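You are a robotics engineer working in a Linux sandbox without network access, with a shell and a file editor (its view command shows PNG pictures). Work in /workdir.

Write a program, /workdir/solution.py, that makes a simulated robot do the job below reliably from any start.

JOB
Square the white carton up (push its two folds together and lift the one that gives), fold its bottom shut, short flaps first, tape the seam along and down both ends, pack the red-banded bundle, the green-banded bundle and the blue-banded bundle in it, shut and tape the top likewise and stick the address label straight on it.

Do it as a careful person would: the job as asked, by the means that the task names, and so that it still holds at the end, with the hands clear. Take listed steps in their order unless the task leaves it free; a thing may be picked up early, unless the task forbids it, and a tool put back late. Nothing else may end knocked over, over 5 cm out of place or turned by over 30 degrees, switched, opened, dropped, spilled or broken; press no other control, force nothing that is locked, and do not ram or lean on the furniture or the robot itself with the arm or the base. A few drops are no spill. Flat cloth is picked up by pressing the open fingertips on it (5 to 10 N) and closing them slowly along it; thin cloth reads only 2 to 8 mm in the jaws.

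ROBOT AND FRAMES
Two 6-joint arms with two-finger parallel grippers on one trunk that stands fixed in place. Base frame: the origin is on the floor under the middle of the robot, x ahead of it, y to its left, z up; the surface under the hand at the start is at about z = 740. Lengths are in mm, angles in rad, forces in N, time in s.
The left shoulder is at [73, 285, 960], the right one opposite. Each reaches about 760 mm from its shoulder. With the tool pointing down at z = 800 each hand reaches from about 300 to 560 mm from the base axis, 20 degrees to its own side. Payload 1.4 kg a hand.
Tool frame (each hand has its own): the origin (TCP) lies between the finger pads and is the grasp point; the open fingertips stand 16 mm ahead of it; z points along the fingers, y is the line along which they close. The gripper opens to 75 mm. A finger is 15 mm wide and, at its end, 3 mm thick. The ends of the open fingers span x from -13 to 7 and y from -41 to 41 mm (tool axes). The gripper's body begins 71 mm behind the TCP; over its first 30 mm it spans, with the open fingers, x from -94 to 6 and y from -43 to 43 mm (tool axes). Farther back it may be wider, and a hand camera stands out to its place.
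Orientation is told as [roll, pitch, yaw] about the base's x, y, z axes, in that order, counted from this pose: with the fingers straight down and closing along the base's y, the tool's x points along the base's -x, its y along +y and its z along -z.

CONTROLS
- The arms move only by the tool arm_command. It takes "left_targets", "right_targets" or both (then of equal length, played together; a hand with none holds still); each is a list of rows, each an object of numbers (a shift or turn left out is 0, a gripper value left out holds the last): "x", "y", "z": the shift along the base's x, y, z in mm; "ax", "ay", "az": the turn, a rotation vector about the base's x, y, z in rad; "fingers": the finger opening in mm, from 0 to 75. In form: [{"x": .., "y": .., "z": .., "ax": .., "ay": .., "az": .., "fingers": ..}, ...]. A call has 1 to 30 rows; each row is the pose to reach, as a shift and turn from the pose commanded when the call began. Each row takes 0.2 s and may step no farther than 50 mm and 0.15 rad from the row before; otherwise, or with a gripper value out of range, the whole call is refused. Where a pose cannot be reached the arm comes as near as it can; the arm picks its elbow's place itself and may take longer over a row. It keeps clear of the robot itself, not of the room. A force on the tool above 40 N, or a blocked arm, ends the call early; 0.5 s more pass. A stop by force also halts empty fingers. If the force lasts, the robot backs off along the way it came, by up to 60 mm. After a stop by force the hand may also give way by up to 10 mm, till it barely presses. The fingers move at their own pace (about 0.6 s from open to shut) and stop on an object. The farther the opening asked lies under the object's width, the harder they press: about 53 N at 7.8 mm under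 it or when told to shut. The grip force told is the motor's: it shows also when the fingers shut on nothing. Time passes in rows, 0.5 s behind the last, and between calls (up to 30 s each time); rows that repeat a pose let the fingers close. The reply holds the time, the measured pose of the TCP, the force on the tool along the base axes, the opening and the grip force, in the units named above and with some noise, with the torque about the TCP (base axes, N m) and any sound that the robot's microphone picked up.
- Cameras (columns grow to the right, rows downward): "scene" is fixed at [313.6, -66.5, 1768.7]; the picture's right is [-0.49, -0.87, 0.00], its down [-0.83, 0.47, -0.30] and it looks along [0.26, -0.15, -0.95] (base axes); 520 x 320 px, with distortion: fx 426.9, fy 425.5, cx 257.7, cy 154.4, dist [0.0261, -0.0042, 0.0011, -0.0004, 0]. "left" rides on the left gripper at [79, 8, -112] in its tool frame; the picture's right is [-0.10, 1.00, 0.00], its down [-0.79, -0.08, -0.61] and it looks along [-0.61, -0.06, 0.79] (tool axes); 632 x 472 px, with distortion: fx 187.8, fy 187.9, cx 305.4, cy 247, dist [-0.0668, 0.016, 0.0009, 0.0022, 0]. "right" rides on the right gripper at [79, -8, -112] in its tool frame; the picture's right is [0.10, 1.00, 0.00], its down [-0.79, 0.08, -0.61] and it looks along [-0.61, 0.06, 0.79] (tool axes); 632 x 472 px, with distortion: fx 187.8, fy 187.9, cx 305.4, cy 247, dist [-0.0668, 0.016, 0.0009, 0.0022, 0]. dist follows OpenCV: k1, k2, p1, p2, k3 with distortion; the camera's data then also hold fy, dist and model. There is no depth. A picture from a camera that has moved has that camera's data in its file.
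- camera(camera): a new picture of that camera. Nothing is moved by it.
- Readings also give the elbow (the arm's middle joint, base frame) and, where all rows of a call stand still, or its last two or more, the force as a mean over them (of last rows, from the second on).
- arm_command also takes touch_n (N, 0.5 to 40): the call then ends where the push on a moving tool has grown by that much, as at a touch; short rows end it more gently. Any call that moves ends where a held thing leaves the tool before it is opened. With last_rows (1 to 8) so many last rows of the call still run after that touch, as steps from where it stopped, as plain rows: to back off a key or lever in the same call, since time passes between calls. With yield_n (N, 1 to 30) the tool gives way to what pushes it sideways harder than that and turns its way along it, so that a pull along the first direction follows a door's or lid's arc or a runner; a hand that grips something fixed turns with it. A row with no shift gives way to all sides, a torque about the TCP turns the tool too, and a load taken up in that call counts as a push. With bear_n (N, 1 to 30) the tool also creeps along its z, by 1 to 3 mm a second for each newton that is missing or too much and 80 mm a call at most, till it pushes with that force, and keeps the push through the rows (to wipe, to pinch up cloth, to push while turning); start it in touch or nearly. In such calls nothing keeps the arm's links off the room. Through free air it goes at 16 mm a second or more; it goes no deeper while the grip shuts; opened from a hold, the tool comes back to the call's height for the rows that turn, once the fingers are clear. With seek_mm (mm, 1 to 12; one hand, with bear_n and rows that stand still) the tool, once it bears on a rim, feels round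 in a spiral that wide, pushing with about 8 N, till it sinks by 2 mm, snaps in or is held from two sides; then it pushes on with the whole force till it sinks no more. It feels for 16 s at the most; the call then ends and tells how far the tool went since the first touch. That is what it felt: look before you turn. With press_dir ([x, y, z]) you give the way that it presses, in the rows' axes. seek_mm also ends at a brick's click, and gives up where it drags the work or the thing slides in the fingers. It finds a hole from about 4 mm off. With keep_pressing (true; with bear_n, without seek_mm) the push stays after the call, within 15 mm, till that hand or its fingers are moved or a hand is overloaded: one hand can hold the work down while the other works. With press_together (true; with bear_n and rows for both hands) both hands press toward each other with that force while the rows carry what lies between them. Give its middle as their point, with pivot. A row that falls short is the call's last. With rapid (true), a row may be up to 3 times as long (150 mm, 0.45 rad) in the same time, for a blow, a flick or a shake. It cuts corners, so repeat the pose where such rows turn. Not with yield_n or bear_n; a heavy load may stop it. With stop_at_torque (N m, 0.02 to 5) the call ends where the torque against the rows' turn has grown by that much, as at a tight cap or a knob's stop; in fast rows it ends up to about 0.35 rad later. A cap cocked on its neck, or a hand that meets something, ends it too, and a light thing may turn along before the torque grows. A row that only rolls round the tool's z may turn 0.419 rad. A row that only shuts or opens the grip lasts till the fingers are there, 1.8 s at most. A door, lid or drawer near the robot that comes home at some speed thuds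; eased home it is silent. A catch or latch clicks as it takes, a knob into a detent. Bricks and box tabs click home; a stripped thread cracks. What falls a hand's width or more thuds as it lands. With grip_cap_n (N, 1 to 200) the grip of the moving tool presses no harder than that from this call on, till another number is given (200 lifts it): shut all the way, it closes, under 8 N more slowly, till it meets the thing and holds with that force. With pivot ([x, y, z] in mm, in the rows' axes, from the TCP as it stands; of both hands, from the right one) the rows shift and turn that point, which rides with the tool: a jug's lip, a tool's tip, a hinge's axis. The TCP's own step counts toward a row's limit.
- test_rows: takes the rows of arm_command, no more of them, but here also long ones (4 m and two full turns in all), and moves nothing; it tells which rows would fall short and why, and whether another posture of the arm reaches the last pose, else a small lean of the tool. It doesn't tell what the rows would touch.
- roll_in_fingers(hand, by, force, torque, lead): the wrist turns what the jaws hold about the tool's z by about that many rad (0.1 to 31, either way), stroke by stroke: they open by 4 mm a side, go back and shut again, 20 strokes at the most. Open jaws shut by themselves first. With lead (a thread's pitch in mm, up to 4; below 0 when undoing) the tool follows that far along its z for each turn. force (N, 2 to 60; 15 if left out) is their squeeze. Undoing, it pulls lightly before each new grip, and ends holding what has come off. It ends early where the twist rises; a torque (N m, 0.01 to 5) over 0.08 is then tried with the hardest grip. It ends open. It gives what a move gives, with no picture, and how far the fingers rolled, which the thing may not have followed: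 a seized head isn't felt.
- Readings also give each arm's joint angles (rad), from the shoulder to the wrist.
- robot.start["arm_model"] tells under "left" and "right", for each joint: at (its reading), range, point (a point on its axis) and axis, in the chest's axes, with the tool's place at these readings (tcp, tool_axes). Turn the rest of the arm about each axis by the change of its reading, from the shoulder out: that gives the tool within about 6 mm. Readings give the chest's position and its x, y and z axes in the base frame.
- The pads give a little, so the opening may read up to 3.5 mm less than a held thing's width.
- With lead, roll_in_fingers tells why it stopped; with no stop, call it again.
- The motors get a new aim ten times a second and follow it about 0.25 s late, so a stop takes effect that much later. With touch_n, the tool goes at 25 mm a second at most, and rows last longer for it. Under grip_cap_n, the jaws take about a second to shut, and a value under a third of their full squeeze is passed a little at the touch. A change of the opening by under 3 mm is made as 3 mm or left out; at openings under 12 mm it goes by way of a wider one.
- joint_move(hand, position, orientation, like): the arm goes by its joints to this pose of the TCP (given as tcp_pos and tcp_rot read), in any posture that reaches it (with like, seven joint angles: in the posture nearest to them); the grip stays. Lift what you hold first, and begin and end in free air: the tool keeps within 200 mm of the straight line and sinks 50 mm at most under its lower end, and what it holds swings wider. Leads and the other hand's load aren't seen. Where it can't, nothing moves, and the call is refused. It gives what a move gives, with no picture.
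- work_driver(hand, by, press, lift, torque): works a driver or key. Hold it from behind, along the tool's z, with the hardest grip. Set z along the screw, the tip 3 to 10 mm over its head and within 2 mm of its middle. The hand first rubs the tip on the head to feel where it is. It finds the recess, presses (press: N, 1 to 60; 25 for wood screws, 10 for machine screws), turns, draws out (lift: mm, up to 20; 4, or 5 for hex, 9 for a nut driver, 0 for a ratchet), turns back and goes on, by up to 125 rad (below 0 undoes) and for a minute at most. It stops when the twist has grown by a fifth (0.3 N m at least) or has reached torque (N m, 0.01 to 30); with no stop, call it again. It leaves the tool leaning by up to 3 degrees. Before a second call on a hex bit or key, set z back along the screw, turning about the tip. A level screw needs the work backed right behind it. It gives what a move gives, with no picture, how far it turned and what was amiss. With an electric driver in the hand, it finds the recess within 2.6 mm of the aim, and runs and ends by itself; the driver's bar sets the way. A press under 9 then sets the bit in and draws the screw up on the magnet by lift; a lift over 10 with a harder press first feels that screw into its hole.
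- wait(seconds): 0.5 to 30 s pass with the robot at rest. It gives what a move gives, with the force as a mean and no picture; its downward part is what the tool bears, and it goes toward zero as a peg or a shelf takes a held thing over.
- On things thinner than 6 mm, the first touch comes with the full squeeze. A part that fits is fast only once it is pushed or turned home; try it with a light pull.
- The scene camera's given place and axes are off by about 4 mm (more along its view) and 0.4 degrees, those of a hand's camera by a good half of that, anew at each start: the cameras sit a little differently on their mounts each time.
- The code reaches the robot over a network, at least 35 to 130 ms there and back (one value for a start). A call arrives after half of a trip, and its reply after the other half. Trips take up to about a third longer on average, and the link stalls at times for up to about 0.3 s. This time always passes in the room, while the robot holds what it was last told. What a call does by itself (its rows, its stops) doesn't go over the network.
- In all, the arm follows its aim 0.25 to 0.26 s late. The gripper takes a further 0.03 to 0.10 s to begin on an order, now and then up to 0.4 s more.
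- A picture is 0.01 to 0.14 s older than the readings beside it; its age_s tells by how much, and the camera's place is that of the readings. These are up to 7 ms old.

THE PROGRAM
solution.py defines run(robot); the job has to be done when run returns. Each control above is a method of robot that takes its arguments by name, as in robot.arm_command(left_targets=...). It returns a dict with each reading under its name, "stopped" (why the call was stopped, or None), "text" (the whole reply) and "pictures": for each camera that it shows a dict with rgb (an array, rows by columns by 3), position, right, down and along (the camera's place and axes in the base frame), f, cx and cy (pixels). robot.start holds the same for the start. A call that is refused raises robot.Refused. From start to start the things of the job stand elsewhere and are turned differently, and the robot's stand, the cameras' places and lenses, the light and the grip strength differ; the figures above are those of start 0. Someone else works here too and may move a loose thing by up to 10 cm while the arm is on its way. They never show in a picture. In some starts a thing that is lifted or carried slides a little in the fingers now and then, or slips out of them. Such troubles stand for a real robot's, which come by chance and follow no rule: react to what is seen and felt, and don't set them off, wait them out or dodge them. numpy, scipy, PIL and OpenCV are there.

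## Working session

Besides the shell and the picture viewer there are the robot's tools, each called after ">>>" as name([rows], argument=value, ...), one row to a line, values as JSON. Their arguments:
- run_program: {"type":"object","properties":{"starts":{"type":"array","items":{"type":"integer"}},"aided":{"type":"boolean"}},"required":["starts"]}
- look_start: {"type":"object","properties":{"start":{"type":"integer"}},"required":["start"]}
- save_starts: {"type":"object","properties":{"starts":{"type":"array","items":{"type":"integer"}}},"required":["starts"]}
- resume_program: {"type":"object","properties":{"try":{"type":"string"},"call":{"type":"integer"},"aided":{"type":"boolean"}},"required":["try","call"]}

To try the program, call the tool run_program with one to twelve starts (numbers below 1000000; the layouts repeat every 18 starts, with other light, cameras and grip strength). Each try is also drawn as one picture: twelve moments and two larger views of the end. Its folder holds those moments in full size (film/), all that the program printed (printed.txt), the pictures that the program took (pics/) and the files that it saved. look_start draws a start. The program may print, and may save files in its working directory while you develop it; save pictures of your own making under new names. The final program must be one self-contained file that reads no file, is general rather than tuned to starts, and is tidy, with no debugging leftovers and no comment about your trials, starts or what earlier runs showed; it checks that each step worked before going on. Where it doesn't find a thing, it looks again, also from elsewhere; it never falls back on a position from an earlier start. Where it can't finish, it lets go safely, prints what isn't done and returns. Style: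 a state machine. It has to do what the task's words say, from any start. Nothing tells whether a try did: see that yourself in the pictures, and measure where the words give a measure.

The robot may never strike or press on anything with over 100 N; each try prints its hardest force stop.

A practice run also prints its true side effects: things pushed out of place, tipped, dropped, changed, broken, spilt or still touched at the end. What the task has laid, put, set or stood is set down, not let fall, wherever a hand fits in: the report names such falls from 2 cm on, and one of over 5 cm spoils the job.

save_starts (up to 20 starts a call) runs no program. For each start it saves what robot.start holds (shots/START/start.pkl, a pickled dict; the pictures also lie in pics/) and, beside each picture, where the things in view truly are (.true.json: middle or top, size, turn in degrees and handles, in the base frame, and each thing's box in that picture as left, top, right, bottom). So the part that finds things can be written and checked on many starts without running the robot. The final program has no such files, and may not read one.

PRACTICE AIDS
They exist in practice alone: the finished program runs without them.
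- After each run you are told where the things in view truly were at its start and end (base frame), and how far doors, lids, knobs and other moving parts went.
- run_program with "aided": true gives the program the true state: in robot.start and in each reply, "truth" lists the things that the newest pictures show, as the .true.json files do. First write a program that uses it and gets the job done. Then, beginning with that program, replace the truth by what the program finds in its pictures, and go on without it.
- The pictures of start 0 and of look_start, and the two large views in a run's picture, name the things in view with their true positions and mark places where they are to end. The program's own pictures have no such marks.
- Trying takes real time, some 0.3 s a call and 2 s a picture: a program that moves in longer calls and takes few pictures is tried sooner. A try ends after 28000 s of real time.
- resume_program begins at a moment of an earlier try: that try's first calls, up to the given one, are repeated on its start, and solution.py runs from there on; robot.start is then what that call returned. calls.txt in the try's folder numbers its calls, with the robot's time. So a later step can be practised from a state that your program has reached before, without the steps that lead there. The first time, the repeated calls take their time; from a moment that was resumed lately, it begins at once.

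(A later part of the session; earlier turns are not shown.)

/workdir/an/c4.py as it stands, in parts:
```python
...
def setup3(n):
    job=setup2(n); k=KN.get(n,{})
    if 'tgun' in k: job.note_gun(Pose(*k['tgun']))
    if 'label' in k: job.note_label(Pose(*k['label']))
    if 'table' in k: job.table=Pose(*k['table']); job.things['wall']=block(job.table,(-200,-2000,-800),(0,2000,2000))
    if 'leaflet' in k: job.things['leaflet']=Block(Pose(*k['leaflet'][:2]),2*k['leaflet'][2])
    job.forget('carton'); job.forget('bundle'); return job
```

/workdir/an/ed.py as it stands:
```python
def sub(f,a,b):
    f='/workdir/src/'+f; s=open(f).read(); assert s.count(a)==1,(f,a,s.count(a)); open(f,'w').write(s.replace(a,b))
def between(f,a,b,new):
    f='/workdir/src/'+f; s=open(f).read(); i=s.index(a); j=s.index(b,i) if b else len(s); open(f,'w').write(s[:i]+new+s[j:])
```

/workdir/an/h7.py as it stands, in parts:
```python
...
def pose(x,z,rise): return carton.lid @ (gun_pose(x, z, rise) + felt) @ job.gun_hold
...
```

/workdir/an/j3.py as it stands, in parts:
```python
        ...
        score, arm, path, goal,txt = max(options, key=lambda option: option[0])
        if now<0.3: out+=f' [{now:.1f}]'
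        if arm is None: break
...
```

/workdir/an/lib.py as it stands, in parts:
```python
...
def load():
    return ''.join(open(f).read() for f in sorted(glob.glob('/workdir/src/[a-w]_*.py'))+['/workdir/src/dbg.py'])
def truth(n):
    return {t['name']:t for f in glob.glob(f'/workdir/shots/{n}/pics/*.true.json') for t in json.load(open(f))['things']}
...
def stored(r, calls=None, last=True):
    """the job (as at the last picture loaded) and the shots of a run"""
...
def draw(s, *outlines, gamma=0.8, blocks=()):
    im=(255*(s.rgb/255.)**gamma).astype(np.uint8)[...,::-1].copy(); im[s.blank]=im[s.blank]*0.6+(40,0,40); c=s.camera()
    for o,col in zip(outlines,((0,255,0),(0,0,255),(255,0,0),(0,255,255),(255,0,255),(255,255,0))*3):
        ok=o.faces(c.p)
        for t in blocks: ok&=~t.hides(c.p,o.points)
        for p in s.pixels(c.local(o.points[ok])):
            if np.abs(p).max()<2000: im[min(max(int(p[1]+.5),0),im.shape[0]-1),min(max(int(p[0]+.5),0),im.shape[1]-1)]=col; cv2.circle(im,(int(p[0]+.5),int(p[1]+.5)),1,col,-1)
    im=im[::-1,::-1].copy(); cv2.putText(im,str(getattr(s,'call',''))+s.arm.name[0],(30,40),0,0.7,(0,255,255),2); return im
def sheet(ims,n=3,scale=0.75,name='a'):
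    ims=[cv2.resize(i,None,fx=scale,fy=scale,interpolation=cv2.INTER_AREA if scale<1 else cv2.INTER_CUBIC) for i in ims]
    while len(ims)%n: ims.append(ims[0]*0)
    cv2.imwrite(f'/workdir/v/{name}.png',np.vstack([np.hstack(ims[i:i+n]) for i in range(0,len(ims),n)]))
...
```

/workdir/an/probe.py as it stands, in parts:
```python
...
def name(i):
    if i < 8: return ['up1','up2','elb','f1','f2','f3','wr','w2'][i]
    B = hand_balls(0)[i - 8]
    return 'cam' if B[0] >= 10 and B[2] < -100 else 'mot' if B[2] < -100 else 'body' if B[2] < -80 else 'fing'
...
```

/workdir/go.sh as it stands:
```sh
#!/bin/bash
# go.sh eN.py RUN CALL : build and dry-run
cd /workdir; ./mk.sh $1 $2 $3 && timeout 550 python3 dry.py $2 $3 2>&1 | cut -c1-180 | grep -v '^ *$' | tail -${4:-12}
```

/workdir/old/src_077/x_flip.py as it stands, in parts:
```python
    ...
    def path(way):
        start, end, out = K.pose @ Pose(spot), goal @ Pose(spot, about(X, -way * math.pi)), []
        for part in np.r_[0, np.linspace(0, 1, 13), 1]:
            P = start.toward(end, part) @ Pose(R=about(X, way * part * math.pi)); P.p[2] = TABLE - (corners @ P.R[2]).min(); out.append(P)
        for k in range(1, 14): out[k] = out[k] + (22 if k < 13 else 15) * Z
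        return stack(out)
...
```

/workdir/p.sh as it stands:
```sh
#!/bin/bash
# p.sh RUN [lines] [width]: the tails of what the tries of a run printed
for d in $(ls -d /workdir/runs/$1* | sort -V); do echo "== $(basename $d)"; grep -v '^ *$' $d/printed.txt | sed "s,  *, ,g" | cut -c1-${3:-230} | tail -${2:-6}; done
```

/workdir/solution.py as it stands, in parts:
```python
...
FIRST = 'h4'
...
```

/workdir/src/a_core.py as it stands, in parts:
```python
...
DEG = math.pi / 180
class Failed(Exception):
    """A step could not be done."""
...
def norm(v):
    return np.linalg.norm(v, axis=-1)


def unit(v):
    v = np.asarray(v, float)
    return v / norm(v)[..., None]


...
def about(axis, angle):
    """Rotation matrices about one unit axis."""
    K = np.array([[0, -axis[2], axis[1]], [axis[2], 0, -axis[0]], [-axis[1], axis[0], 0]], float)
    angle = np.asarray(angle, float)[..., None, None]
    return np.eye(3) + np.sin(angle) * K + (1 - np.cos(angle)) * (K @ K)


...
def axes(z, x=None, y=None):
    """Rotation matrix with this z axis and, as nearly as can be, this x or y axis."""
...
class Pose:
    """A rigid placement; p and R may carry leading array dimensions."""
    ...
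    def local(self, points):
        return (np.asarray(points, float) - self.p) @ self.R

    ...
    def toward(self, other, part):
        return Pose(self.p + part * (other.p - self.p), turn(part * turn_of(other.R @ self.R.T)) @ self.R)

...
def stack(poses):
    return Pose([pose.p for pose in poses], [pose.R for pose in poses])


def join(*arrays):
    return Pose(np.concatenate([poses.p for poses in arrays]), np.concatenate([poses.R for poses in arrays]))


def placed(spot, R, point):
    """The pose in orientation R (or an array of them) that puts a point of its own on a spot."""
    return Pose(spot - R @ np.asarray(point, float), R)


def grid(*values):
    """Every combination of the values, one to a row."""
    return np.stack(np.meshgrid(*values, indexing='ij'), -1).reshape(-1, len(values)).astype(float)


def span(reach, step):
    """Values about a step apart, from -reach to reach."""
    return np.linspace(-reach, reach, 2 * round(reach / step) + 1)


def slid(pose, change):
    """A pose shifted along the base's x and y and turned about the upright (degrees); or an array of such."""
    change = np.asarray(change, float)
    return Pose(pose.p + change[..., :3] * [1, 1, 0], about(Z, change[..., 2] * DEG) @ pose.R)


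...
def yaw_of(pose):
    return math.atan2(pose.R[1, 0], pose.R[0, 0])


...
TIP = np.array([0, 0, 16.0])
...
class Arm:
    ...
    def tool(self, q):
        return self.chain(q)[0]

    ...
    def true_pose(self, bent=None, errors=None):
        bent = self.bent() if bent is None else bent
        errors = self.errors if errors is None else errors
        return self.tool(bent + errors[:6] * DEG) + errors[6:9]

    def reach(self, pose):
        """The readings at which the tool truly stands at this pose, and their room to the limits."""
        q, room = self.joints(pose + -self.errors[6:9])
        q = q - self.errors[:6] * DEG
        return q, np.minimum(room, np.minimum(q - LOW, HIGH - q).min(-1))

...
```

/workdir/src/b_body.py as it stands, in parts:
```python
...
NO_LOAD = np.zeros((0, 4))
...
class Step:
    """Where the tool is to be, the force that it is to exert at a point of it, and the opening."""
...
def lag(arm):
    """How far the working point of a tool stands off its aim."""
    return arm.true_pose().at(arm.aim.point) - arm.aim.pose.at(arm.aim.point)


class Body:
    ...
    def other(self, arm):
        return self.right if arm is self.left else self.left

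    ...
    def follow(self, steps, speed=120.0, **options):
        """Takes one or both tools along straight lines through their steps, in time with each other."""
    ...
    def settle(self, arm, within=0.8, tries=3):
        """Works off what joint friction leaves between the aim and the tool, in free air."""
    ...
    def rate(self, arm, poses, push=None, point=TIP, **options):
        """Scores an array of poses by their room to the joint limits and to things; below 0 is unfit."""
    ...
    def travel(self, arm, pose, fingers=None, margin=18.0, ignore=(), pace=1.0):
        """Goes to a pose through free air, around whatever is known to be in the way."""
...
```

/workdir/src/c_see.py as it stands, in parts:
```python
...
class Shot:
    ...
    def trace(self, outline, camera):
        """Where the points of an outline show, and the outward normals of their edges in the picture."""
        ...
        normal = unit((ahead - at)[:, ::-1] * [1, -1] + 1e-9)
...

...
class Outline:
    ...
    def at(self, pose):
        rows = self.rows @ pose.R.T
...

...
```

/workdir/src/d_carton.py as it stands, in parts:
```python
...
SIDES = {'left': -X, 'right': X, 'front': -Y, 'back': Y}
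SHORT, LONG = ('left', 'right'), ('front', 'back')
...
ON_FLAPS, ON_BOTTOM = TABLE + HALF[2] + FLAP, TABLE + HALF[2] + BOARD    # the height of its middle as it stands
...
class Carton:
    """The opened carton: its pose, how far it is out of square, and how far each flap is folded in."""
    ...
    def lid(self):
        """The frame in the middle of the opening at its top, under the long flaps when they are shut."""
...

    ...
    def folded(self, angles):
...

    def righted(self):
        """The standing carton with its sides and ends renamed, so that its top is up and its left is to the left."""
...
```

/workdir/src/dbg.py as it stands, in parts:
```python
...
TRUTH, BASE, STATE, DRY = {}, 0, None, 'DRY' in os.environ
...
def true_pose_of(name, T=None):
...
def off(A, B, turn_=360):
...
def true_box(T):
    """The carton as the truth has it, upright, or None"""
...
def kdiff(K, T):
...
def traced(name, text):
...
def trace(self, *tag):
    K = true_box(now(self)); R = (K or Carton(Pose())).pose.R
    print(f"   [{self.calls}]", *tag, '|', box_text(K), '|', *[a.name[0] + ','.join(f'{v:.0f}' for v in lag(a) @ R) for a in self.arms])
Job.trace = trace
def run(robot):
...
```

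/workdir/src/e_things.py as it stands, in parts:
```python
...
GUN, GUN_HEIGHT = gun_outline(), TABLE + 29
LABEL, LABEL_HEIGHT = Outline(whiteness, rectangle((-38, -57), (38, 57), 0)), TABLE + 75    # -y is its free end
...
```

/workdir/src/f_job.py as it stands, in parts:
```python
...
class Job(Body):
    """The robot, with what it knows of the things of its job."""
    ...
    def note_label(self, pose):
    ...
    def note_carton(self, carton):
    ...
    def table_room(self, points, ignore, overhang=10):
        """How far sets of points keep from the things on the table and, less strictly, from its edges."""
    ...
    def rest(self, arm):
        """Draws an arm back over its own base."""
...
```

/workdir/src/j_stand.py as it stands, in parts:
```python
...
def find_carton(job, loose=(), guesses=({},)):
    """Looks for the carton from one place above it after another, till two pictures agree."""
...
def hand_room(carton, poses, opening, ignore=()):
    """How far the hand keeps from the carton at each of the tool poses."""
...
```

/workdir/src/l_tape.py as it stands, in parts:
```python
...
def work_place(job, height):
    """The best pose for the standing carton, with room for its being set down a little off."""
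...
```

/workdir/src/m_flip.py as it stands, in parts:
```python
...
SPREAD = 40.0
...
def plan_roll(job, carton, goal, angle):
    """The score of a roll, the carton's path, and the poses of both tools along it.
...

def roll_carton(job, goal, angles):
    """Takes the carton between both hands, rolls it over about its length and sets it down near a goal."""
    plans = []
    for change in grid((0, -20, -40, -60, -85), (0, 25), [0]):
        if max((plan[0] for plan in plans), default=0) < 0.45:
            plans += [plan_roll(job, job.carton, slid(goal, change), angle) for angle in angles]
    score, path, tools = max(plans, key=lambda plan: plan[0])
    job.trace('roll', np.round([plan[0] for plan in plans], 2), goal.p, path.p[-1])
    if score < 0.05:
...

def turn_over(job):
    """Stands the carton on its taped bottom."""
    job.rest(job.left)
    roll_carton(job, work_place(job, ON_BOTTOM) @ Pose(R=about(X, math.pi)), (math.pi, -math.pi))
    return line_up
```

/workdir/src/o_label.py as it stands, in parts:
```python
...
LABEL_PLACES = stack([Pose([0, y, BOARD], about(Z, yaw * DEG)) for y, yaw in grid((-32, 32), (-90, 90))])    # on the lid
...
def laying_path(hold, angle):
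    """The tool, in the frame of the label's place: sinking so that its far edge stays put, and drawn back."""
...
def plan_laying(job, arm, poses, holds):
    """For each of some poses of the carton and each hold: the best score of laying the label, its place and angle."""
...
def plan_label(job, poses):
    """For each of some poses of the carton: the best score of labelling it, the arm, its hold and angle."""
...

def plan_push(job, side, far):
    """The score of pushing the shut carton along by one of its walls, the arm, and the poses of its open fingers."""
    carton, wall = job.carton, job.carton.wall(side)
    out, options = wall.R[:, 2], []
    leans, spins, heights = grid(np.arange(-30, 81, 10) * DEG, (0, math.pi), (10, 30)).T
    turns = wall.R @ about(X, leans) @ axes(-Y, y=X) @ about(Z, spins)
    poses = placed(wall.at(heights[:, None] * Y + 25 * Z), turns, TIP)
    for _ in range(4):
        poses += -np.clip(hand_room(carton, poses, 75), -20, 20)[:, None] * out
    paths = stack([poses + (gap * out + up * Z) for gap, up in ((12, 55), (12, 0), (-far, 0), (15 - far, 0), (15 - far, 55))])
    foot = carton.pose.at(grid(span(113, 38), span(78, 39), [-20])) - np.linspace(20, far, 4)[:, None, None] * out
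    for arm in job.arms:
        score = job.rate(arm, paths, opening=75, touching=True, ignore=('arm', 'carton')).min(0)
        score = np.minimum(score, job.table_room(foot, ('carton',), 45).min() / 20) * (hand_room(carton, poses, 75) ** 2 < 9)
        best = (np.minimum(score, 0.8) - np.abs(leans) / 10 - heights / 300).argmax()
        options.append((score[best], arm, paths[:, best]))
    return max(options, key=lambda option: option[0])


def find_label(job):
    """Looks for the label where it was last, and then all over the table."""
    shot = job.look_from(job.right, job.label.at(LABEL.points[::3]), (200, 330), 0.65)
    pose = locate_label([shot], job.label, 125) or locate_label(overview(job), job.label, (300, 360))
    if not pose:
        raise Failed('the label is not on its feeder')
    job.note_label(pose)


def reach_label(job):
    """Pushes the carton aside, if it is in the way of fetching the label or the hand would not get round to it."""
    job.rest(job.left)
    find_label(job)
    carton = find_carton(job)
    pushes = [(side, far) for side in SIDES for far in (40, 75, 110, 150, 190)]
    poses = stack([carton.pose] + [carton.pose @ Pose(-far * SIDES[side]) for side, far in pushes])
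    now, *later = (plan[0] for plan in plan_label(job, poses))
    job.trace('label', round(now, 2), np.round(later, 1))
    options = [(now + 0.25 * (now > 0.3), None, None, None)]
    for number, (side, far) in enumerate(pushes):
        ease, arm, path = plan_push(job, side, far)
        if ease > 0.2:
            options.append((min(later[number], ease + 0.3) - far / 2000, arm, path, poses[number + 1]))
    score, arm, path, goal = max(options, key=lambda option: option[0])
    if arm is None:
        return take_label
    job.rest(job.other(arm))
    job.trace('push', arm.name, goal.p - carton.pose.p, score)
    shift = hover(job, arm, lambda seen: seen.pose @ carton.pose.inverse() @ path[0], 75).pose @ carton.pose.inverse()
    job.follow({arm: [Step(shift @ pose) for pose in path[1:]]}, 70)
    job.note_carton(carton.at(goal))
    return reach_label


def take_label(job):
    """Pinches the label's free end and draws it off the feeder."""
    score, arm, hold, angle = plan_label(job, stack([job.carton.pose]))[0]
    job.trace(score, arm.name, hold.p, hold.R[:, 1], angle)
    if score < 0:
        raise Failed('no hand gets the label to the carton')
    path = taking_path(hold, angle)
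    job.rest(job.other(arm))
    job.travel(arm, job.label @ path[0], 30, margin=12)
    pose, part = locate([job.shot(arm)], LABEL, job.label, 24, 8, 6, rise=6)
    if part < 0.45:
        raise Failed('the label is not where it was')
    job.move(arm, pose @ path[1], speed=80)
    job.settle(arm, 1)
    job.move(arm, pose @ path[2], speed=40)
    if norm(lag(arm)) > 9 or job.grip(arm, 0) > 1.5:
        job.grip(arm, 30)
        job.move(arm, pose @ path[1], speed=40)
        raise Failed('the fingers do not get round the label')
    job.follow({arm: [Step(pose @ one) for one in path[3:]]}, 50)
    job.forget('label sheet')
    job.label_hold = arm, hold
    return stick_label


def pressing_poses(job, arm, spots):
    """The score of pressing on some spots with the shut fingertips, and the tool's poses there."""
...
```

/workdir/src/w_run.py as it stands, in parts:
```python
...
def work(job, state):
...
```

```bash
cd /workdir && cat > /tmp/e.py <<'E'
import sys; sys.path.insert(0,'/workdir/an')
from ed import *
between('o_label.py','def plan_laying','def plan_label','''def plan_laying(job, arm, poses, holds):
    """For each of some poses of the carton and each hold: the best score of laying the label, its place and angle."""
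    own, ways = job.carton.at(Pose()), grid(range(len(LABEL_PLACES.p)), (25, 19, 32))
    paths = stack([own.lid @ LABEL_PLACES[int(k)] @ laying_path(holds, angle)[[0, -2, -1]] for k, angle in ways])
    tools = poses[:, None, None, None] @ paths
    score = job.rate(arm, tools, opening=12, load=NO_LOAD, ignore=('arm', 'carton'))
    crossing = 0.7 * np.maximum(arm.side * tools.R[..., 1, 2] - 0.2, 0)       # it would bar the other arm's way
    score = (np.minimum(np.minimum(score, hand_room(own, paths, 12) / 6), 0.8) - crossing).min(2)
    score -= np.abs(ways[:, 1:] - 25) / 300
    return score.max(1), ways[score.argmax(1)]


''')
E
python3 /tmp/e.py; cat an/ed.py; sed -i "s|        if now<0.3: out+=f' \[{now:.1f}\]'|        if now<0.3: out+=f' [{now:.1f}]'\n        if 'V' in os.environ: print(np.round(later,1).reshape(4,5).tolist(), np.round([plan_push(job,*p)[0] for p in pushes],1).reshape(4,5).tolist())|" an/j3.py;  timeout 550 python3 an/j3.py 0 | grep -E '^(0|9|12|17|10) '; V=1 python3 an/j3.py 4 9 9 12
```

```text
def sub(f,a,b):
    f='/workdir/src/'+f; s=open(f).read(); assert s.count(a)==1,(f,a,s.count(a)); open(f,'w').write(s.replace(a,b))
def between(f,a,b,new):
    f='/workdir/src/'+f; s=open(f).read(); i=s.index(a); j=s.index(b,i) if b else len(s); open(f,'w').write(s[:i]+new+s[j:])
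0 [ 766. -201.] -109 carton [ 510. -159.] [-1.0] push l ('left', 150, 1.0) => 0.57 right h-30 up1 a5 place 1 32 press 0.56 -0.65 t4
9 [735. -76.] -134 carton [ 520. -122.] [-0.3] push l ('left', 40, 1.0) [0.0] => 0.00 left h-0 up-1 a5 place 0 25 press 0.77 -1.00 t4
10 [ 645. -217.] -109 carton [ 470. -155.] [-1.4] push r ('right', 75, 1.0) => 0.67 right h75 up-1 a15 place 0 32 press 0.89 -0.94 t5
12 [ 741. -181.] -140 carton [ 506. -140.] [-1.4] push r ('back', 150, 0.25) => 0.48 right h30 up-1 a25 place 0 32 press -0.14 -0.82 t5
17 [ 773. -175.] -120 carton [ 498. -141.] [-0.8] push l ('left', 110, 1.0) [-0.4] push r ('back', 75, 1.0) => 0.40 right h30 up-1 a25 place 0 32 press -0.34 -0.77 t5
[[0.0, 0.8, 0.8, 0.8, 0.7], [-0.3, -0.3, -0.3, -0.3, -0.2], [-0.3, -0.4, -1.4, -2.0, -2.0], [0.2, 0.8, 0.8, 0.8, 0.8]] [[1.0, -0.0, -0.0, -0.0, -0.0], [1.0, 1.0, 1.0, -0.0, -0.0], [1.0, 0.4, -0.0, -0.0, -0.0], [-0.0, -0.0, -0.0, -0.0, -0.0]]
[[0.8, 0.8, 0.8, 0.7, 0.7], [-0.3, -0.3, -0.3, -0.3, -0.3], [0.0, 0.0, -0.7, -1.8, -2.0], [0.6, 0.8, 0.8, 0.8, 0.8]] [[-0.0, -0.0, -0.0, -0.0, -0.0], [1.0, 1.0, 1.0, 1.0, -0.0], [1.0, 0.5, -0.0, -0.0, -0.0], [-0.0, -0.0, -0.0, -0.0, -0.0]]
9 [735. -76.] -134 carton [ 519. -128.] [-0.3] push l ('left', 40, 1.0) [0.0] => 0.03 left h-0 up-1 a5 place 0 25 press 0.75 -1.00 t6
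[[0.2, 0.8, 0.8, 0.8, 0.8], [-0.3, -0.3, -0.3, -0.3, -0.2], [-0.3, -0.3, -0.9, -1.7, -2.0], [0.2, 0.8, 0.8, 0.8, 0.8]] [[1.0, 0.9, -0.0, -0.0, -0.0], [1.0, 1.0, 0.4, -0.0, -0.0], [1.0, 1.0, 0.4, -0.0, -0.0], [1.0, 1.0, 1.0, 1.0, -0.0]]
[[0.8, 0.8, 0.8, 0.6, 0.7], [0.1, -0.3, -0.3, -0.3, -0.3], [0.8, 0.8, -0.1, -0.3, -0.3], [0.8, 0.8, 0.8, 0.8, 0.8]] [[-0.0, -0.0, -0.0, -0.0, -0.0], [0.8, 0.8, 0.8, 0.8, 0.2], [-0.0, -0.0, -0.0, -0.0, -0.0], [1.0, 1.0, 1.0, 1.0, 1.0]]
9 [735. -76.] -134 carton [ 493. -125.] [-0.3] push l ('left', 75, 0.86) => 0.79 left h-0 up-1 a15 place 0 25 press 0.80 -1.00 t6
[[-1.4, -1.4, -1.4, -1.0, 0.5], [-1.4, -1.4, -0.8, 0.3, 0.7], [-1.6, -1.9, -2.0, -2.1, -2.1], [-1.4, -1.1, 0.1, 0.5, 0.5]] [[1.0, 1.0, 1.0, 1.0, -0.0], [1.0, 1.0, -0.0, -0.0, -0.0], [1.0, 0.1, -0.0, -0.0, -0.0], [1.0, 1.0, 1.0, 1.0, 0.3]]
[[0.5, 0.6, 0.6, 0.6, 0.6], [0.5, 0.5, 0.0, -0.3, -0.4], [0.1, -1.1, -1.4, -1.4, -1.6], [0.5, 0.5, 0.5, -0.2, -0.6]] [[1.0, 1.0, 1.0, 1.0, 1.0], [-0.0, -0.0, -0.0, -0.0, -0.0], [0.8, 0.8, 0.8, 0.8, 0.8], [0.3, -0.0, -0.0, -0.0, -0.0]]
12 [ 741. -181.] -140 carton [ 515. -162.] [-1.4] push r ('back', 150, 1.0) => 0.48 right h30 up-1 a25 place 0 32 press -0.10 -0.82 t6
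```

```bash
cd /workdir && cat > /tmp/e.py <<'E'
import sys; sys.path.insert(0,'/workdir/an')
from ed import *
between('m_flip.py','def roll_carton','def turn_over','''def carry_between(job, path, tools, fingers):
    """Squeezes the carton between both hands, takes it along a path, and lets go."""
    inward = {arm: arm.side * path.R[:, :, 0] for arm in tools}
    for arm in (job.right, job.left):
        job.travel(arm, tools[arm][0] + -25 * inward[arm][0], fingers[arm])
        job.settle(arm, 2)

    def hold(stages, force, gap=0, down=0):
        job.follow({arm: [Step(tools[arm][k] + -gap * inward[arm][k], force * inward[arm][k] - down * Z)
                          for k in stages] for arm in tools}, 70 if len(stages) > 1 else 40)
        job.trace(stages[-1], force)
        return norm(job.left.true_pose().at(TIP) - job.right.true_pose().at(TIP))

    hold([0], 0, 2)
    hold([0], 3)
    for arm in tools:
        tools[arm] += np.clip(lag(arm) @ inward[arm][0], -10, 10) * inward[arm]
    width, last = hold([0], 6.5), len(path.p) - 1
    for stage in range(1, last, 2):
        if hold([stage, min(stage + 1, last - 1)], 6.5) < width - 25:
            raise Failed('the carton has slipped from between the hands')
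    hold([last], 6.5, down=1)
    hold([last], 0)
    hold([last], 0, 35)
    job.note_carton(job.carton.at(path[last]).righted())


def roll_carton(job, goal, angles):
    """Takes the carton between both hands, rolls it over about its length and sets it down near a goal."""
    plans = []
    for change in grid((0, -20, -40, -60, -85), (0, 25), [0]):
        if max((plan[0] for plan in plans), default=0) < 0.45:
            plans += [plan_roll(job, job.carton, slid(goal, change), angle) for angle in angles]
    score, path, tools = max(plans, key=lambda plan: plan[0])
    job.trace('roll', np.round([plan[0] for plan in plans], 2), goal.p, path.p[-1])
    if score < 0.05:
        raise Failed('the hands cannot turn the carton over here')
    carry_between(job, path, tools, {job.left: SPREAD, job.right: 0})


def plan_slide(job, goals):
    """Scores sliding the shut carton between both hands to each of some goals. Gives also the paths and the grips."""
    own = job.carton.at(Pose())
    paths = stack([stack([job.carton.pose.toward(goal, part) for part in np.linspace(0, 1, 4)]) for goal in goals])
    foot = paths[:, 1:].at(grid(span(113, 38), span(78, 39), (-45, 0, 50)))
    scores, grips = [job.table_room(foot, ('carton',), 45).min(-1) / 20], {}
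    leans, spins, tilts = grid(np.arange(10, 81, 14), (0, 180), span(20, 20)).T * DEG
    for arm, side in zip(job.arms, SHORT):
        wall = own.wall(side)
        turns = wall.R @ about(Z, tilts) @ about(X, leans) @ axes(-Y, y=X) @ about(Z, spins)
        poses = placed(wall.at([0, 8, 15]), turns, TIP)
        poses += -hand_room(own, poses, SPREAD)[:, None] * SIDES[side]
        ways = join(np.array(paths[:, None]).item() if 0 else paths.swap() if 0 else poses)
    return np.min(scores, 0), paths, grips


''')
between('m_flip.py','def plan_slide','def turn_over','''def plan_slide(job, goal):
    """The score of sliding the shut carton between both hands to a goal, its path, and the poses of both tools."""
    own, tools = job.carton.at(Pose()), {}
    path = stack([job.carton.pose.toward(goal, part) for part in np.linspace(0, 1, 4)])
    scores = [job.table_room(path[1:].at(grid(span(113, 38), span(78, 39), (-45, 0, 50))), ('carton',), 45).min() / 20]
    leans, spins, tilts = grid(np.arange(10, 81, 14), (0, 180), span(30, 15)).T * DEG
    for arm, side in zip(job.arms, SHORT) if scores[0] > 0 else ():
        wall, out = own.wall(side), SIDES[side]
        grips = placed(wall.at([0, 8, 12]), wall.R @ about(Z, tilts) @ about(X, leans) @ axes(-Y, y=X) @ about(Z, spins), TIP)
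        gaps = hand_room(own, grips, SPREAD)
        grips += -gaps[:, None] * out
        poses = join(path[:, None] @ grips, path[[0, -1], None] @ (grips + 35 * out))
        score = np.minimum(job.rate(arm, poses, opening=SPREAD, ignore=('arm', 'carton')).min(0), gaps + 2)
        best = (np.minimum(score, 0.8) - np.abs(tilts) / 3 - np.abs(leans - 0.7) / 10).argmax()
        tools[arm] = path @ grips[best]
        scores.append(score[best])
    return min(scores), path, tools


''')
between('o_label.py','def plan_push','def find_label','')
between('o_label.py','def reach_label','def take_label','''def choose_slide(job):
    """The carton's path and the tools' poses for sliding it to where it is best labelled; None if it may stay."""
    now = plan_label(job, stack([job.carton.pose]))[0][0]
    if now > 0.5:
        return None
    changes = grid(np.arange(-200, 1, 40), np.arange(-150, 101, 50), (-25, 0, 25, 50))
    slides = [(change, *plan_slide(job, slid(job.carton.pose, change))) for change in changes]
    slides = [slide for slide in slides if slide[1] > 0.15] or slides[:1]
    goals = stack([path[-1] for _, _, path, _ in slides])
    later = np.min([[plan[0] for plan in plan_label(job, slid(goals, (off, 0, 0)))] for off in (0, 15)], 0)
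    scores = [min(score, ease + 0.35) - norm(change * [1, 1, 3]) / 1500 for score, (change, ease, *_) in zip(later, slides)]
    best = int(np.argmax(scores))
    job.trace('slide', round(now, 2), len(slides), slides[best][:2], later[best])
    return slides[best][2:] if scores[best] > now and slides[best][1] > 0.15 else None


def reach_label(job):
    """Slides the carton aside, if it is in the way of fetching the label or the hand would not get round to it."""
    job.rest(job.left)
    find_label(job)
    find_carton(job)
    slide = choose_slide(job)
    if not slide:
        return take_label
    carry_between(job, *slide, dict.fromkeys(job.arms, SPREAD))
    return reach_label


''')
E
python3 /tmp/e.py
cat > an/j3.py <<'E'
exec(open('/workdir/an/c4.py').read())
rng=np.random.default_rng(int(sys.argv[1]))
for n in map(int,sys.argv[2:]) if sys.argv[2:] else range(18):
    job=setup3(n); L=true_pose_of('address label') ; L.p[2]=LABEL_HEIGHT; job.note_label(L)
    W=slid(work_place(job,ON_BOTTOM),rng.uniform(-1,1,3)*[15,15,6]+[0,0,3]); job.note_carton(Carton(W).folded({(s,e):math.pi/2 for s in SIDES for e in(1,-1)}))
    out=[f'{n} {np.round(L.p[:2])} {yaw_of(L)/DEG:.0f} carton {np.round(W.p[:2])}']; t=time.time()
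    job.trace=lambda *a: out.append(f'[{a[1]}] {a[2]} {a[3][0]} {a[3][1]:.1f}')
    for it in range(3):
        sl=choose_slide(job)
        if not sl: break
        job.note_carton(job.carton.at(slid(sl[0][-1],rng.uniform(-1,1,3)*[10,10,3])))
    s,arm,hold,a=plan_label(job,stack([job.carton.pose]))[0]
    k,la=plan_laying(job, arm, stack([job.carton.pose]), stack([hold]))[1][0,0]
    place=job.carton.lid@LABEL_PLACES[int(k)]; P=place@laying_path(hold,la)[-2]
    arm.q=arm.reach(P)[0]; arm.sent=arm.tool(arm.q); arm.fingers=12
    ps=pressing_poses(job,job.other(arm),place.at([[0,26,0]]))
    print(*out,f'=> {s:.2f} {arm.name[0]} h{math.degrees(math.atan2(-hold.R[0,2],hold.R[1,2])):.0f} up{hold.R[2,1]:.0f} a{a} pl {k:.0f} {la:.0f} press {ps[0]:.2f} {ps[1].R[0,2,2]:.2f} t{time.time()-t:.0f}',flush=True)
E
timeout 550 python3 an/j3.py 0
```

```text
0 [ 766. -201.] -109 carton [ 510. -159.] [-1.02] 53 [ -80. -150.  -25.] 0.9 => 0.76 r h-15 up1 a15 pl 1 25 press 0.61 -0.77 t9
1 [763. -82.] -155 carton [ 509. -121.] [-0.73] 54 [ -40. -100.    0.] 1.0 => 0.71 l h45 up1 a15 pl 0 32 press 1.00 -1.00 t10
2 [667. -33.] -127 carton [ 517. -178.] [0.26] 66 [  0. -50.   0.] 1.0 => 0.77 l h15 up1 a15 pl 0 25 press 0.77 -1.00 t11
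3 [ 632. -172.] -129 carton [ 472. -178.] [-0.43] 73 [   0. -100.   25.] 0.6 => 0.78 l h-15 up-1 a15 pl 2 25 press 0.88 -1.00 t12
4 [ 689. -204.] -125 carton [ 509. -167.] [-1.29] 63 [ -80. -100.   25.] 0.6 => 0.76 l h-15 up1 a15 pl 0 25 press 0.92 -1.00 t10
5 [679.  99.] -129 carton [ 442. -167.] => 0.75 l h30 up1 a15 pl 0 25 press 0.93 -1.00 t0
6 [ 590. -110.] -135 carton [ 485. -199.] [0.05] 42 [ -80. -100.    0.] 0.5 => 0.79 l h-0 up1 a15 pl 0 25 press 0.80 -1.00 t9
7 [ 709. -129.] -126 carton [ 502. -126.] [-0.47] 67 [ -40. -100.   25.] 1.0 => 0.79 l h-0 up1 a15 pl 0 25 press 0.65 -1.00 t12
8 [ 660. -149.] -109 carton [ 420. -232.] [-0.02] 36 [-80.   0.  25.] 0.5 => 0.78 l h-15 up-1 a15 pl 2 25 press 0.86 -1.00 t7
9 [735. -76.] -134 carton [ 498. -117.] [-0.31] 62 [-80. -50.   0.] 1.0 => 0.79 l h-0 up-1 a15 pl 0 25 press 0.88 -1.00 t11
10 [ 645. -217.] -109 carton [ 473. -160.] [-1.49] 70 [-200. -100.    0.] 1.0 => 0.79 l h-0 up-1 a15 pl 0 25 press 1.00 -1.00 t12
11 [ 725. -115.] -141 carton [ 508. -134.] [-0.12] 85 [-40. -50.   0.] 1.0 => 0.79 l h-0 up1 a15 pl 0 25 press 0.76 -1.00 t14
12 [ 741. -181.] -140 carton [ 494. -148.] [-1.36] 51 [ -80. -150.   25.] 0.9 => 0.72 r h30 up-1 a15 pl 2 32 press -0.33 -0.73 t9
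13 [ 667. -176.] -138 carton [ 504. -160.] [-0.46] 41 [-120.  -50.    0.] 0.4 => 0.79 l h-0 up1 a15 pl 0 25 press 0.74 -1.00 t8
14 [ 590. -110.] -135 carton [ 436. -175.] => 0.76 l h-15 up-1 a15 pl 0 32 press 0.94 -1.00 t1
15 [ 626. -145.] -135 carton [ 447. -169.] [0.04] 60 [-40. -50.   0.] 1.0 => 0.78 l h-15 up-1 a15 pl 2 25 press 1.00 -1.00 t10
16 [ 680. -128.] -164 carton [ 519. -150.] [-1.36] 77 [ -40. -150.    0.] 0.9 => 0.71 l h45 up1 a15 pl 0 32 press 1.00 -1.00 t13
17 [ 773. -175.] -120 carton [ 495. -138.] [-0.51] 34 [ -80. -150.   25.] 0.8 => 0.70 r h30 up-1 a25 pl 2 32 press -0.27 -0.73 t6
```

```bash
cd /workdir && cat > /tmp/e.py <<'E'
import sys; sys.path.insert(0,'/workdir/an')
from ed import *
sub('o_label.py','''    crossing = 0.7 * np.maximum(arm.side * tools.R[..., 1, 2] - 0.2, 0)       # it would bar the other arm's way
    score = (np.minimum(np.minimum(score, hand_room(own, paths, 12) / 6), 0.8) - crossing).min(2)
''','''    helper = job.other(arm).base    # the other hand is to press just ahead of these fingers
    barred = np.maximum(norm(tools.at(70 * Z) - helper) - 620, 0) / 400
    barred += 0.5 * np.maximum((tools.R[..., 2] * unit(tools.p - helper)).sum(-1) - 0.3, 0)
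    score = (np.minimum(np.minimum(score, hand_room(own, paths, 12) / 6), 0.8) - barred).min(2)
''')
E
cp src/o_label.py /tmp/o_label.bak; python3 /tmp/e.py; timeout 550 python3 an/j3.py 1 0 12 17 12 17 1 10 4
```

```text
0 [ 766. -201.] -109 carton [ 506. -138.] [-0.43] 44 [-160. -100.  -25.] 0.3 => 0.76 r h-0 up1 a25 pl 1 25 press 0.89 -0.94 t7
12 [ 741. -181.] -140 carton [ 516. -155.] [-1.36] 62 [-160.  -50.    0.] 0.6 [0.43] 13 [  0. -50.   0.] 0.7 => 0.43 r h30 up-1 a15 pl 0 32 press -0.18 -0.91 t13
17 [ 773. -175.] -120 carton [ 501. -143.] [-0.9] 39 [-200. -150.  -25.] 0.4 => 0.64 r h-0 up1 a15 pl 1 32 press 1.00 -0.91 t6
12 [ 741. -181.] -140 carton [ 497. -159.] [-1.36] 59 [-120.  -50.    0.] 1.0 [0.44] 21 [0. 0. 0.] 1.0 => 0.44 r h30 up-1 a25 pl 0 32 press -0.10 -0.82 t12
17 [ 773. -175.] -120 carton [ 520. -145.] [-1.26] 46 [-200. -150.  -25.] 1.0 [0.33] 21 [  0.  50. -25.] 0.7 => 0.67 r h-0 up1 a15 pl 3 25 press 0.93 -0.85 t10
1 [763. -82.] -155 carton [ 514. -125.] [-0.57] 52 [-120.  -50.  -25.] 1.0 => 0.69 l h45 up-1 a15 pl 2 32 press 0.62 -1.00 t9
10 [ 645. -217.] -109 carton [ 451. -148.] [-0.73] 50 [-160. -100.    0.] 1.0 => 0.79 l h-0 up-1 a15 pl 0 25 press 0.81 -1.00 t8
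4 [ 689. -204.] -125 carton [ 506. -164.] [-1.3] 66 [ -80. -100.   25.] 1.0 => 0.76 l h-15 up1 a15 pl 2 25 press 0.68 -1.00 t8
```

```bash
cd /workdir && cat > /tmp/e.py <<'E'
import sys; sys.path.insert(0,'/workdir/an')
from ed import *
sub('o_label.py','np.arange(-150, 101, 50), (-25, 0, 25, 50))','np.arange(-200, 51, 50), (-50, -25, 0, 25))')
sub('o_label.py','if scores[best] > now and','if scores[best] > now + 0.1 and')
E
python3 /tmp/e.py; timeout 550 python3 an/j3.py 2 12 12 12 17 0; cat > src/e4.py <<'E'
PATIENCE = 0
traced('sight_carton', lambda r, job, s, *a, **k: f'{s.call}{s.arm.name[0]} {r and kdiff(r, true_box(s.truth))}')
traced('find_carton', lambda r, job, *a, **k: kdiff(r, true_box(now(job))))
def true_gun(T): return true_pose_of('red tape gun', T) @ Pose([31.4, 6.2, 29])
traced('locate', lambda r, shots, o, *a, **k: f"{shots[0].call} {r[1]:.2f} " + (f"{off(r[0], true_gun(shots[0].truth))} z{r[0].p[2] - GUN_HEIGHT:.0f}" if o is GUN and 'red tape gun' in shots[0].truth else
       f"{off(r[0], true_pose_of('address label', shots[0].truth), 180)} z{r[0].p[2] - shots[0].truth['address label']['centre'][2]:.0f}" if o is LABEL and 'address label' in shots[0].truth else ''))
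def main(job):
    work(job, globals()[{'take_label': 'reach_label'}.get(FIRST, FIRST) if BASE == 744 else FIRST] if STATE else survey)
UNTIL = ()
if DRY:
    def check_tape(job): return return_gun if job.carton.taped else turn_over
E
cat > /tmp/e.py <<'E'
import sys; sys.path.insert(0,'/workdir/an')
from ed import *
sub('dbg.py',"""for a in self.arms])
Job.trace""","""for a in self.arms], *label_text(now(self), K))
def label_text(T, K):
    t = T.get('address label')
    if not t or not K or norm((np.array(t['centre']) - K.pose.p)[:2]) > 110: return []
    return ['| label', np.round(K.lid.local(t['centre'])), round((t['yaw'] - yaw_of(K.pose) / DEG) % 180 - 90), t.get('tilt')]
Job.trace""")
E
python3 /tmp/e.py; ./go.sh e4.py 105 744 40 | cut -c1-110
```

```text
12 [ 741. -181.] -140 carton [ 499. -158.] [-1.36] 82 [-160. -150.  -50.] 1.0 => 0.63 r h15 up1 a5 pl 1 32 press 0.84 -0.91 t11
12 [ 741. -181.] -140 carton [ 497. -165.] [-1.36] 77 [-160. -150.  -50.] 0.7 => 0.62 r h15 up1 a5 pl 1 32 press 1.00 -0.85 t11
12 [ 741. -181.] -140 carton [ 504. -147.] [-1.36] 78 [-160. -150.  -50.] 0.7 => 0.67 r h15 up1 a5 pl 1 32 press 1.00 -0.85 t12
17 [ 773. -175.] -120 carton [ 503. -161.] [-0.85] 62 [-160. -100.  -25.] 0.7 => 0.74 r h-0 up1 a15 pl 1 25 press 1.00 -0.94 t10
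0 [ 766. -201.] -109 carton [ 501. -139.] [-0.32] 62 [-120. -100.  -25.] 1.0 => 0.72 r h-0 up1 a25 pl 1 25 press 0.59 -0.94 t10
state of call (744, 'take_label')
HEARD 758 snap
HEARD 759 snap
[759] -> stick_label t=1407 real=2
HEARD 760 snap
HEARD 761 snap
HEARD 762 snap
   sight_carton 762r (1 -1 -2 y0.6 s-0 0 0 0 0)
   [762] aim True [0. 0. 0.] [0. 0. 0.] | [ 431. -230.  792.] yaw -87  th 92 L90 R90 F90 B90 | l0,0,0 r0,0,0
HEARD 763 snap
   [763] laid 0.8015200191848116 [ 0.03  0.1  -1.  ] | [ 431. -230.  792.] yaw -87  th 92 L90 R90 F90 B90 | l0
HEARD 764 snap
HEARD 765 snap
HEARD 766 snap
HEARD 767 snap
   [767] released | [ 431. -230.  792.] yaw -87  th 92 L90 R90 F90 B90 | l0,0,0 r0,0,0
HEARD 768 snap
[768] -> press_label t=1407 real=2
HEARD 769 snap
HEARD 770 snap
HEARD 771 snap
   sight_carton 771r (1 -1 -2 y0.6 s-0 0 0 0 0)
   locate 771 1.00 (-190 -124 -41.1) z29
   [771] label 1.0 [  0. -32.   3.] -90.0 | [ 431. -230.  792.] yaw -87  th 92 L90 R90 F90 B90 | l0,0,0 r0,0,0
HEARD 772 snap
HEARD 773 snap
HEARD 774 snap
HEARD 775 snap
HEARD 776 snap
HEARD 777 snap
HEARD 778 snap
HEARD 779 snap
HEARD 780 snap
HEARD 781 snap
HEARD 782 snap
HEARD 783 snap
   sight_carton 783r (1 -1 -2 y0.6 s-0 0 0 0 0)
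   locate 783 1.00 (-190 -124 -41.1) z29
   [783] label 1.0 [  0. -32.   3.] -90.0 | [ 431. -230.  792.] yaw -87  th 92 L90 R90 F90 B90 | l0,0,0 r0,0,0
HEARD 784 snap
end 784
```

>>> resume_program(try="105_start6", call=744, aided=true)

```text
start 6: the program ran to its end; ended at 1530 s after 50 calls; force stops 0; side effects: none; picture: runs/111_start6/film.png
truly, at the start (base frame, mm): red-banded bundle middle [506.0, -210.0, 757.0], turned -76.0 degrees; white carton inside top [280.0, -216.0, 818.0], turned -135.0 degrees; green-banded bundle middle [407.0, -18.0, 757.0], turned 102.0 degrees; blue-banded bundle middle [508.0, 81.0, 757.0], turned -119.0 degrees; address label middle [590.0, -110.0, 815.0], turned -135.0 degrees; white carton front top flap middle [374.0, -310.0, 742.0], turned to 0.0 degrees (shut 90.0, open 0.0); white carton back top flap middle [268.0, -416.0, 751.0], turned to 0.0 degrees (shut 90.0, open 0.0); white carton left top flap middle [396.0, -283.0, 748.0], turned to 0.0 degrees (shut 90.0, open 0.0); white carton back wall middle [205.0, -354.0, 751.0], turned to 178.0 degrees (shut 90.0, open 0.0); white carton left wall middle [336.0, -223.0, 748.0], turned to 2.0 degrees (shut 90.0, open 0.0); carton leaflet middle [505.0, -547.0, 873.0], turned -135.0 degrees; white carton left bottom flap middle [276.0, -163.0, 748.0], turned to 0.0 degrees (shut 90.0, open 0.0); white carton front bottom flap middle [248.0, -185.0, 742.0], turned to 0.0 degrees (shut 90.0, open 0.0); white carton back bottom flap middle [142.0, -291.0, 751.0], turned to 0.0 degrees (shut 90.0, open 0.0); red tape gun middle [30.0, -548.0, 769.0], turned -35.0 degrees; label feeder middle [609.0, -128.0, 777.0], turned -135.0 degrees
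truly, at the end (base frame, mm): white carton middle [355.0, -233.0, 792.0], turned 94.0 degrees; address label middle [397.0, -235.0, 845.0], turned -176.0 degrees; white carton left top flap middle [438.0, -304.0, 839.0], turned to 89.7 degrees (shut 90.0, open 0.0); white carton front top flap middle [393.0, -230.0, 843.0], turned to 90.0 degrees (shut 90.0, open 0.0); white carton left wall middle [439.0, -342.0, 792.0], turned to 92.2 degrees (shut 90.0, open 0.0); carton leaflet middle [505.0, -547.0, 873.0], turned -135.0 degrees; white carton back top flap middle [471.0, -231.0, 843.0], turned to 89.9 degrees (shut 90.0, open 0.0); white carton right top flap middle [426.0, -157.0, 839.0], turned to 89.7 degrees (shut 90.0, open 0.0); red tape gun middle [27.0, -547.0, 769.0], turned -34.0 degrees
truly, parts that move: white carton front top flap turns from 90 (shut) to 0 (open) degrees: 0 at the start, 0 to 90 on the way, 90 at the end; white carton back top flap turns from 90 (shut) to 0 (open) degrees: 0 at the start, 0 to 90 on the way, 89.9 at the end; white carton left top flap turns from 90 (shut) to 0 (open) degrees: 0 at the start, 0 to 89.7 on the way, 89.7 at the end; white carton back wall turns from 90 (shut) to 0 (open) degrees: 178 at the start, 87.8 to 178 on the way, 87.8 at the end; white carton left wall turns from 90 (shut) to 0 (open) degrees: 2 at the start, 2 to 92.2 on the way, 92.2 at the end; white carton left bottom flap turns from 90 (shut) to 0 (open) degrees: 0 at the start, 0 to 0 on the way, 0 at the end; white carton front bottom flap turns from 90 (shut) to 0 (open) degrees: 0 at the start, 0 to 90 on the way, 90 at the end; white carton back bottom flap turns from 90 (shut) to 0 (open) degrees: 0 at the start, 0 to 0 on the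 way, 0 at the end
```

```bash
cd /workdir && ./p.sh 111 40 150 | sed 's/th 92 L90 R90 F90 B90//'; cat > /tmp/a.py <<'E'
exec(open('/workdir/an/lib.py').read()); exec(load())
job,sh=stored('111',None)
print([s.call for s in sh])
sheet([draw(s) for s in (sh[-5],sh[-3],sh[-1])],3,0.6)
E
python3 /tmp/a.py
```

```text
== 111_start6
[744] -> reach_label t=1407 real=0
 locate 747 0.99 (-2 -2 -0.2) z-0
 sight_carton 749r (0 -0 -1 y-0.1 s-0 0 0 0 0)
 sight_carton 752r (-2 2 -1 y0.5 s-0 0 0 0 0)
 find_carton (0 -0 -1 y-0.0 s-0 0 0 0 0)
[752] -> take_label t=0 real=21
 [752] 0.7891666666666668 left [ 3. -59. 0.] [ 0. 0. -1.] 15 | [ 432. -231. 792.] yaw -86  | l1,1,0 r-2,-1,0
 locate 755 1.00 (-5 0 -0.2) z-2
[761] -> stick_label t=1449 real=44
 sight_carton 767r (-1 0 0 y0.1 s-0 0 0 0 0)
 [767] aim True [ 2.44 -1.82 -0.48] [-0.21 0.28 -0.09] | [ 432. -231. 791.] yaw -86  | l1,1,-0 r-2,-0,4 | label [ 13. -30. 49.] 0
 sight_carton 772r (-1 1 0 y0.2 s-0 0 0 0 0)
 [772] aim True [0.09 0.82 0.29] [-0.09 0.4 -0.3 ] | [ 432. -231. 791.] yaw -86  | l-0,-0,1 r-2,-0,3 | label [ 9. -33. 51.] 0 39
 [773] laid 1.0 [ 0.03 0.1 -1. ] | [ 432. -231. 791.] yaw -86  | l4,0,10 r-2,-0,3 | label [ 6. -35. 18.] -1 15
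 [777] released | [ 432. -231. 791.] yaw -86  | l2,-0,1 r2,-0,-1 | label [ 2. -35. 5.] 0 5
[778] -> press_label t=1475 real=88
 sight_carton 781r (-2 -1 2 y0.4 s-0 0 0 0 -0)
 locate 781 1.00 (0 -0 0.0) z3
 [781] label 1.0 [ 0.94 -33.69 3.99] -89.9299793347195 | [ 432. -231. 791.] yaw -86  | l0,-1,-1 r-0,1,-2 | label [ 2. -35. 3.] 0 
 sight_carton 793r (-1 -0 2 y0.3 s-0 0 0 0 0)
 locate 793 0.50 (-4 1 0.0) z3
 [793] label 0.5 [ 1.09 -38.02 3.99] -89.82298462488271 | [ 432. -231. 791.] yaw -86  | l-0,-0,0 r-2,1,0 | label [ 2. -35. 3.] 0 
end 794
[747, 749, 752, 755, 767, 772, 781, 793]
```

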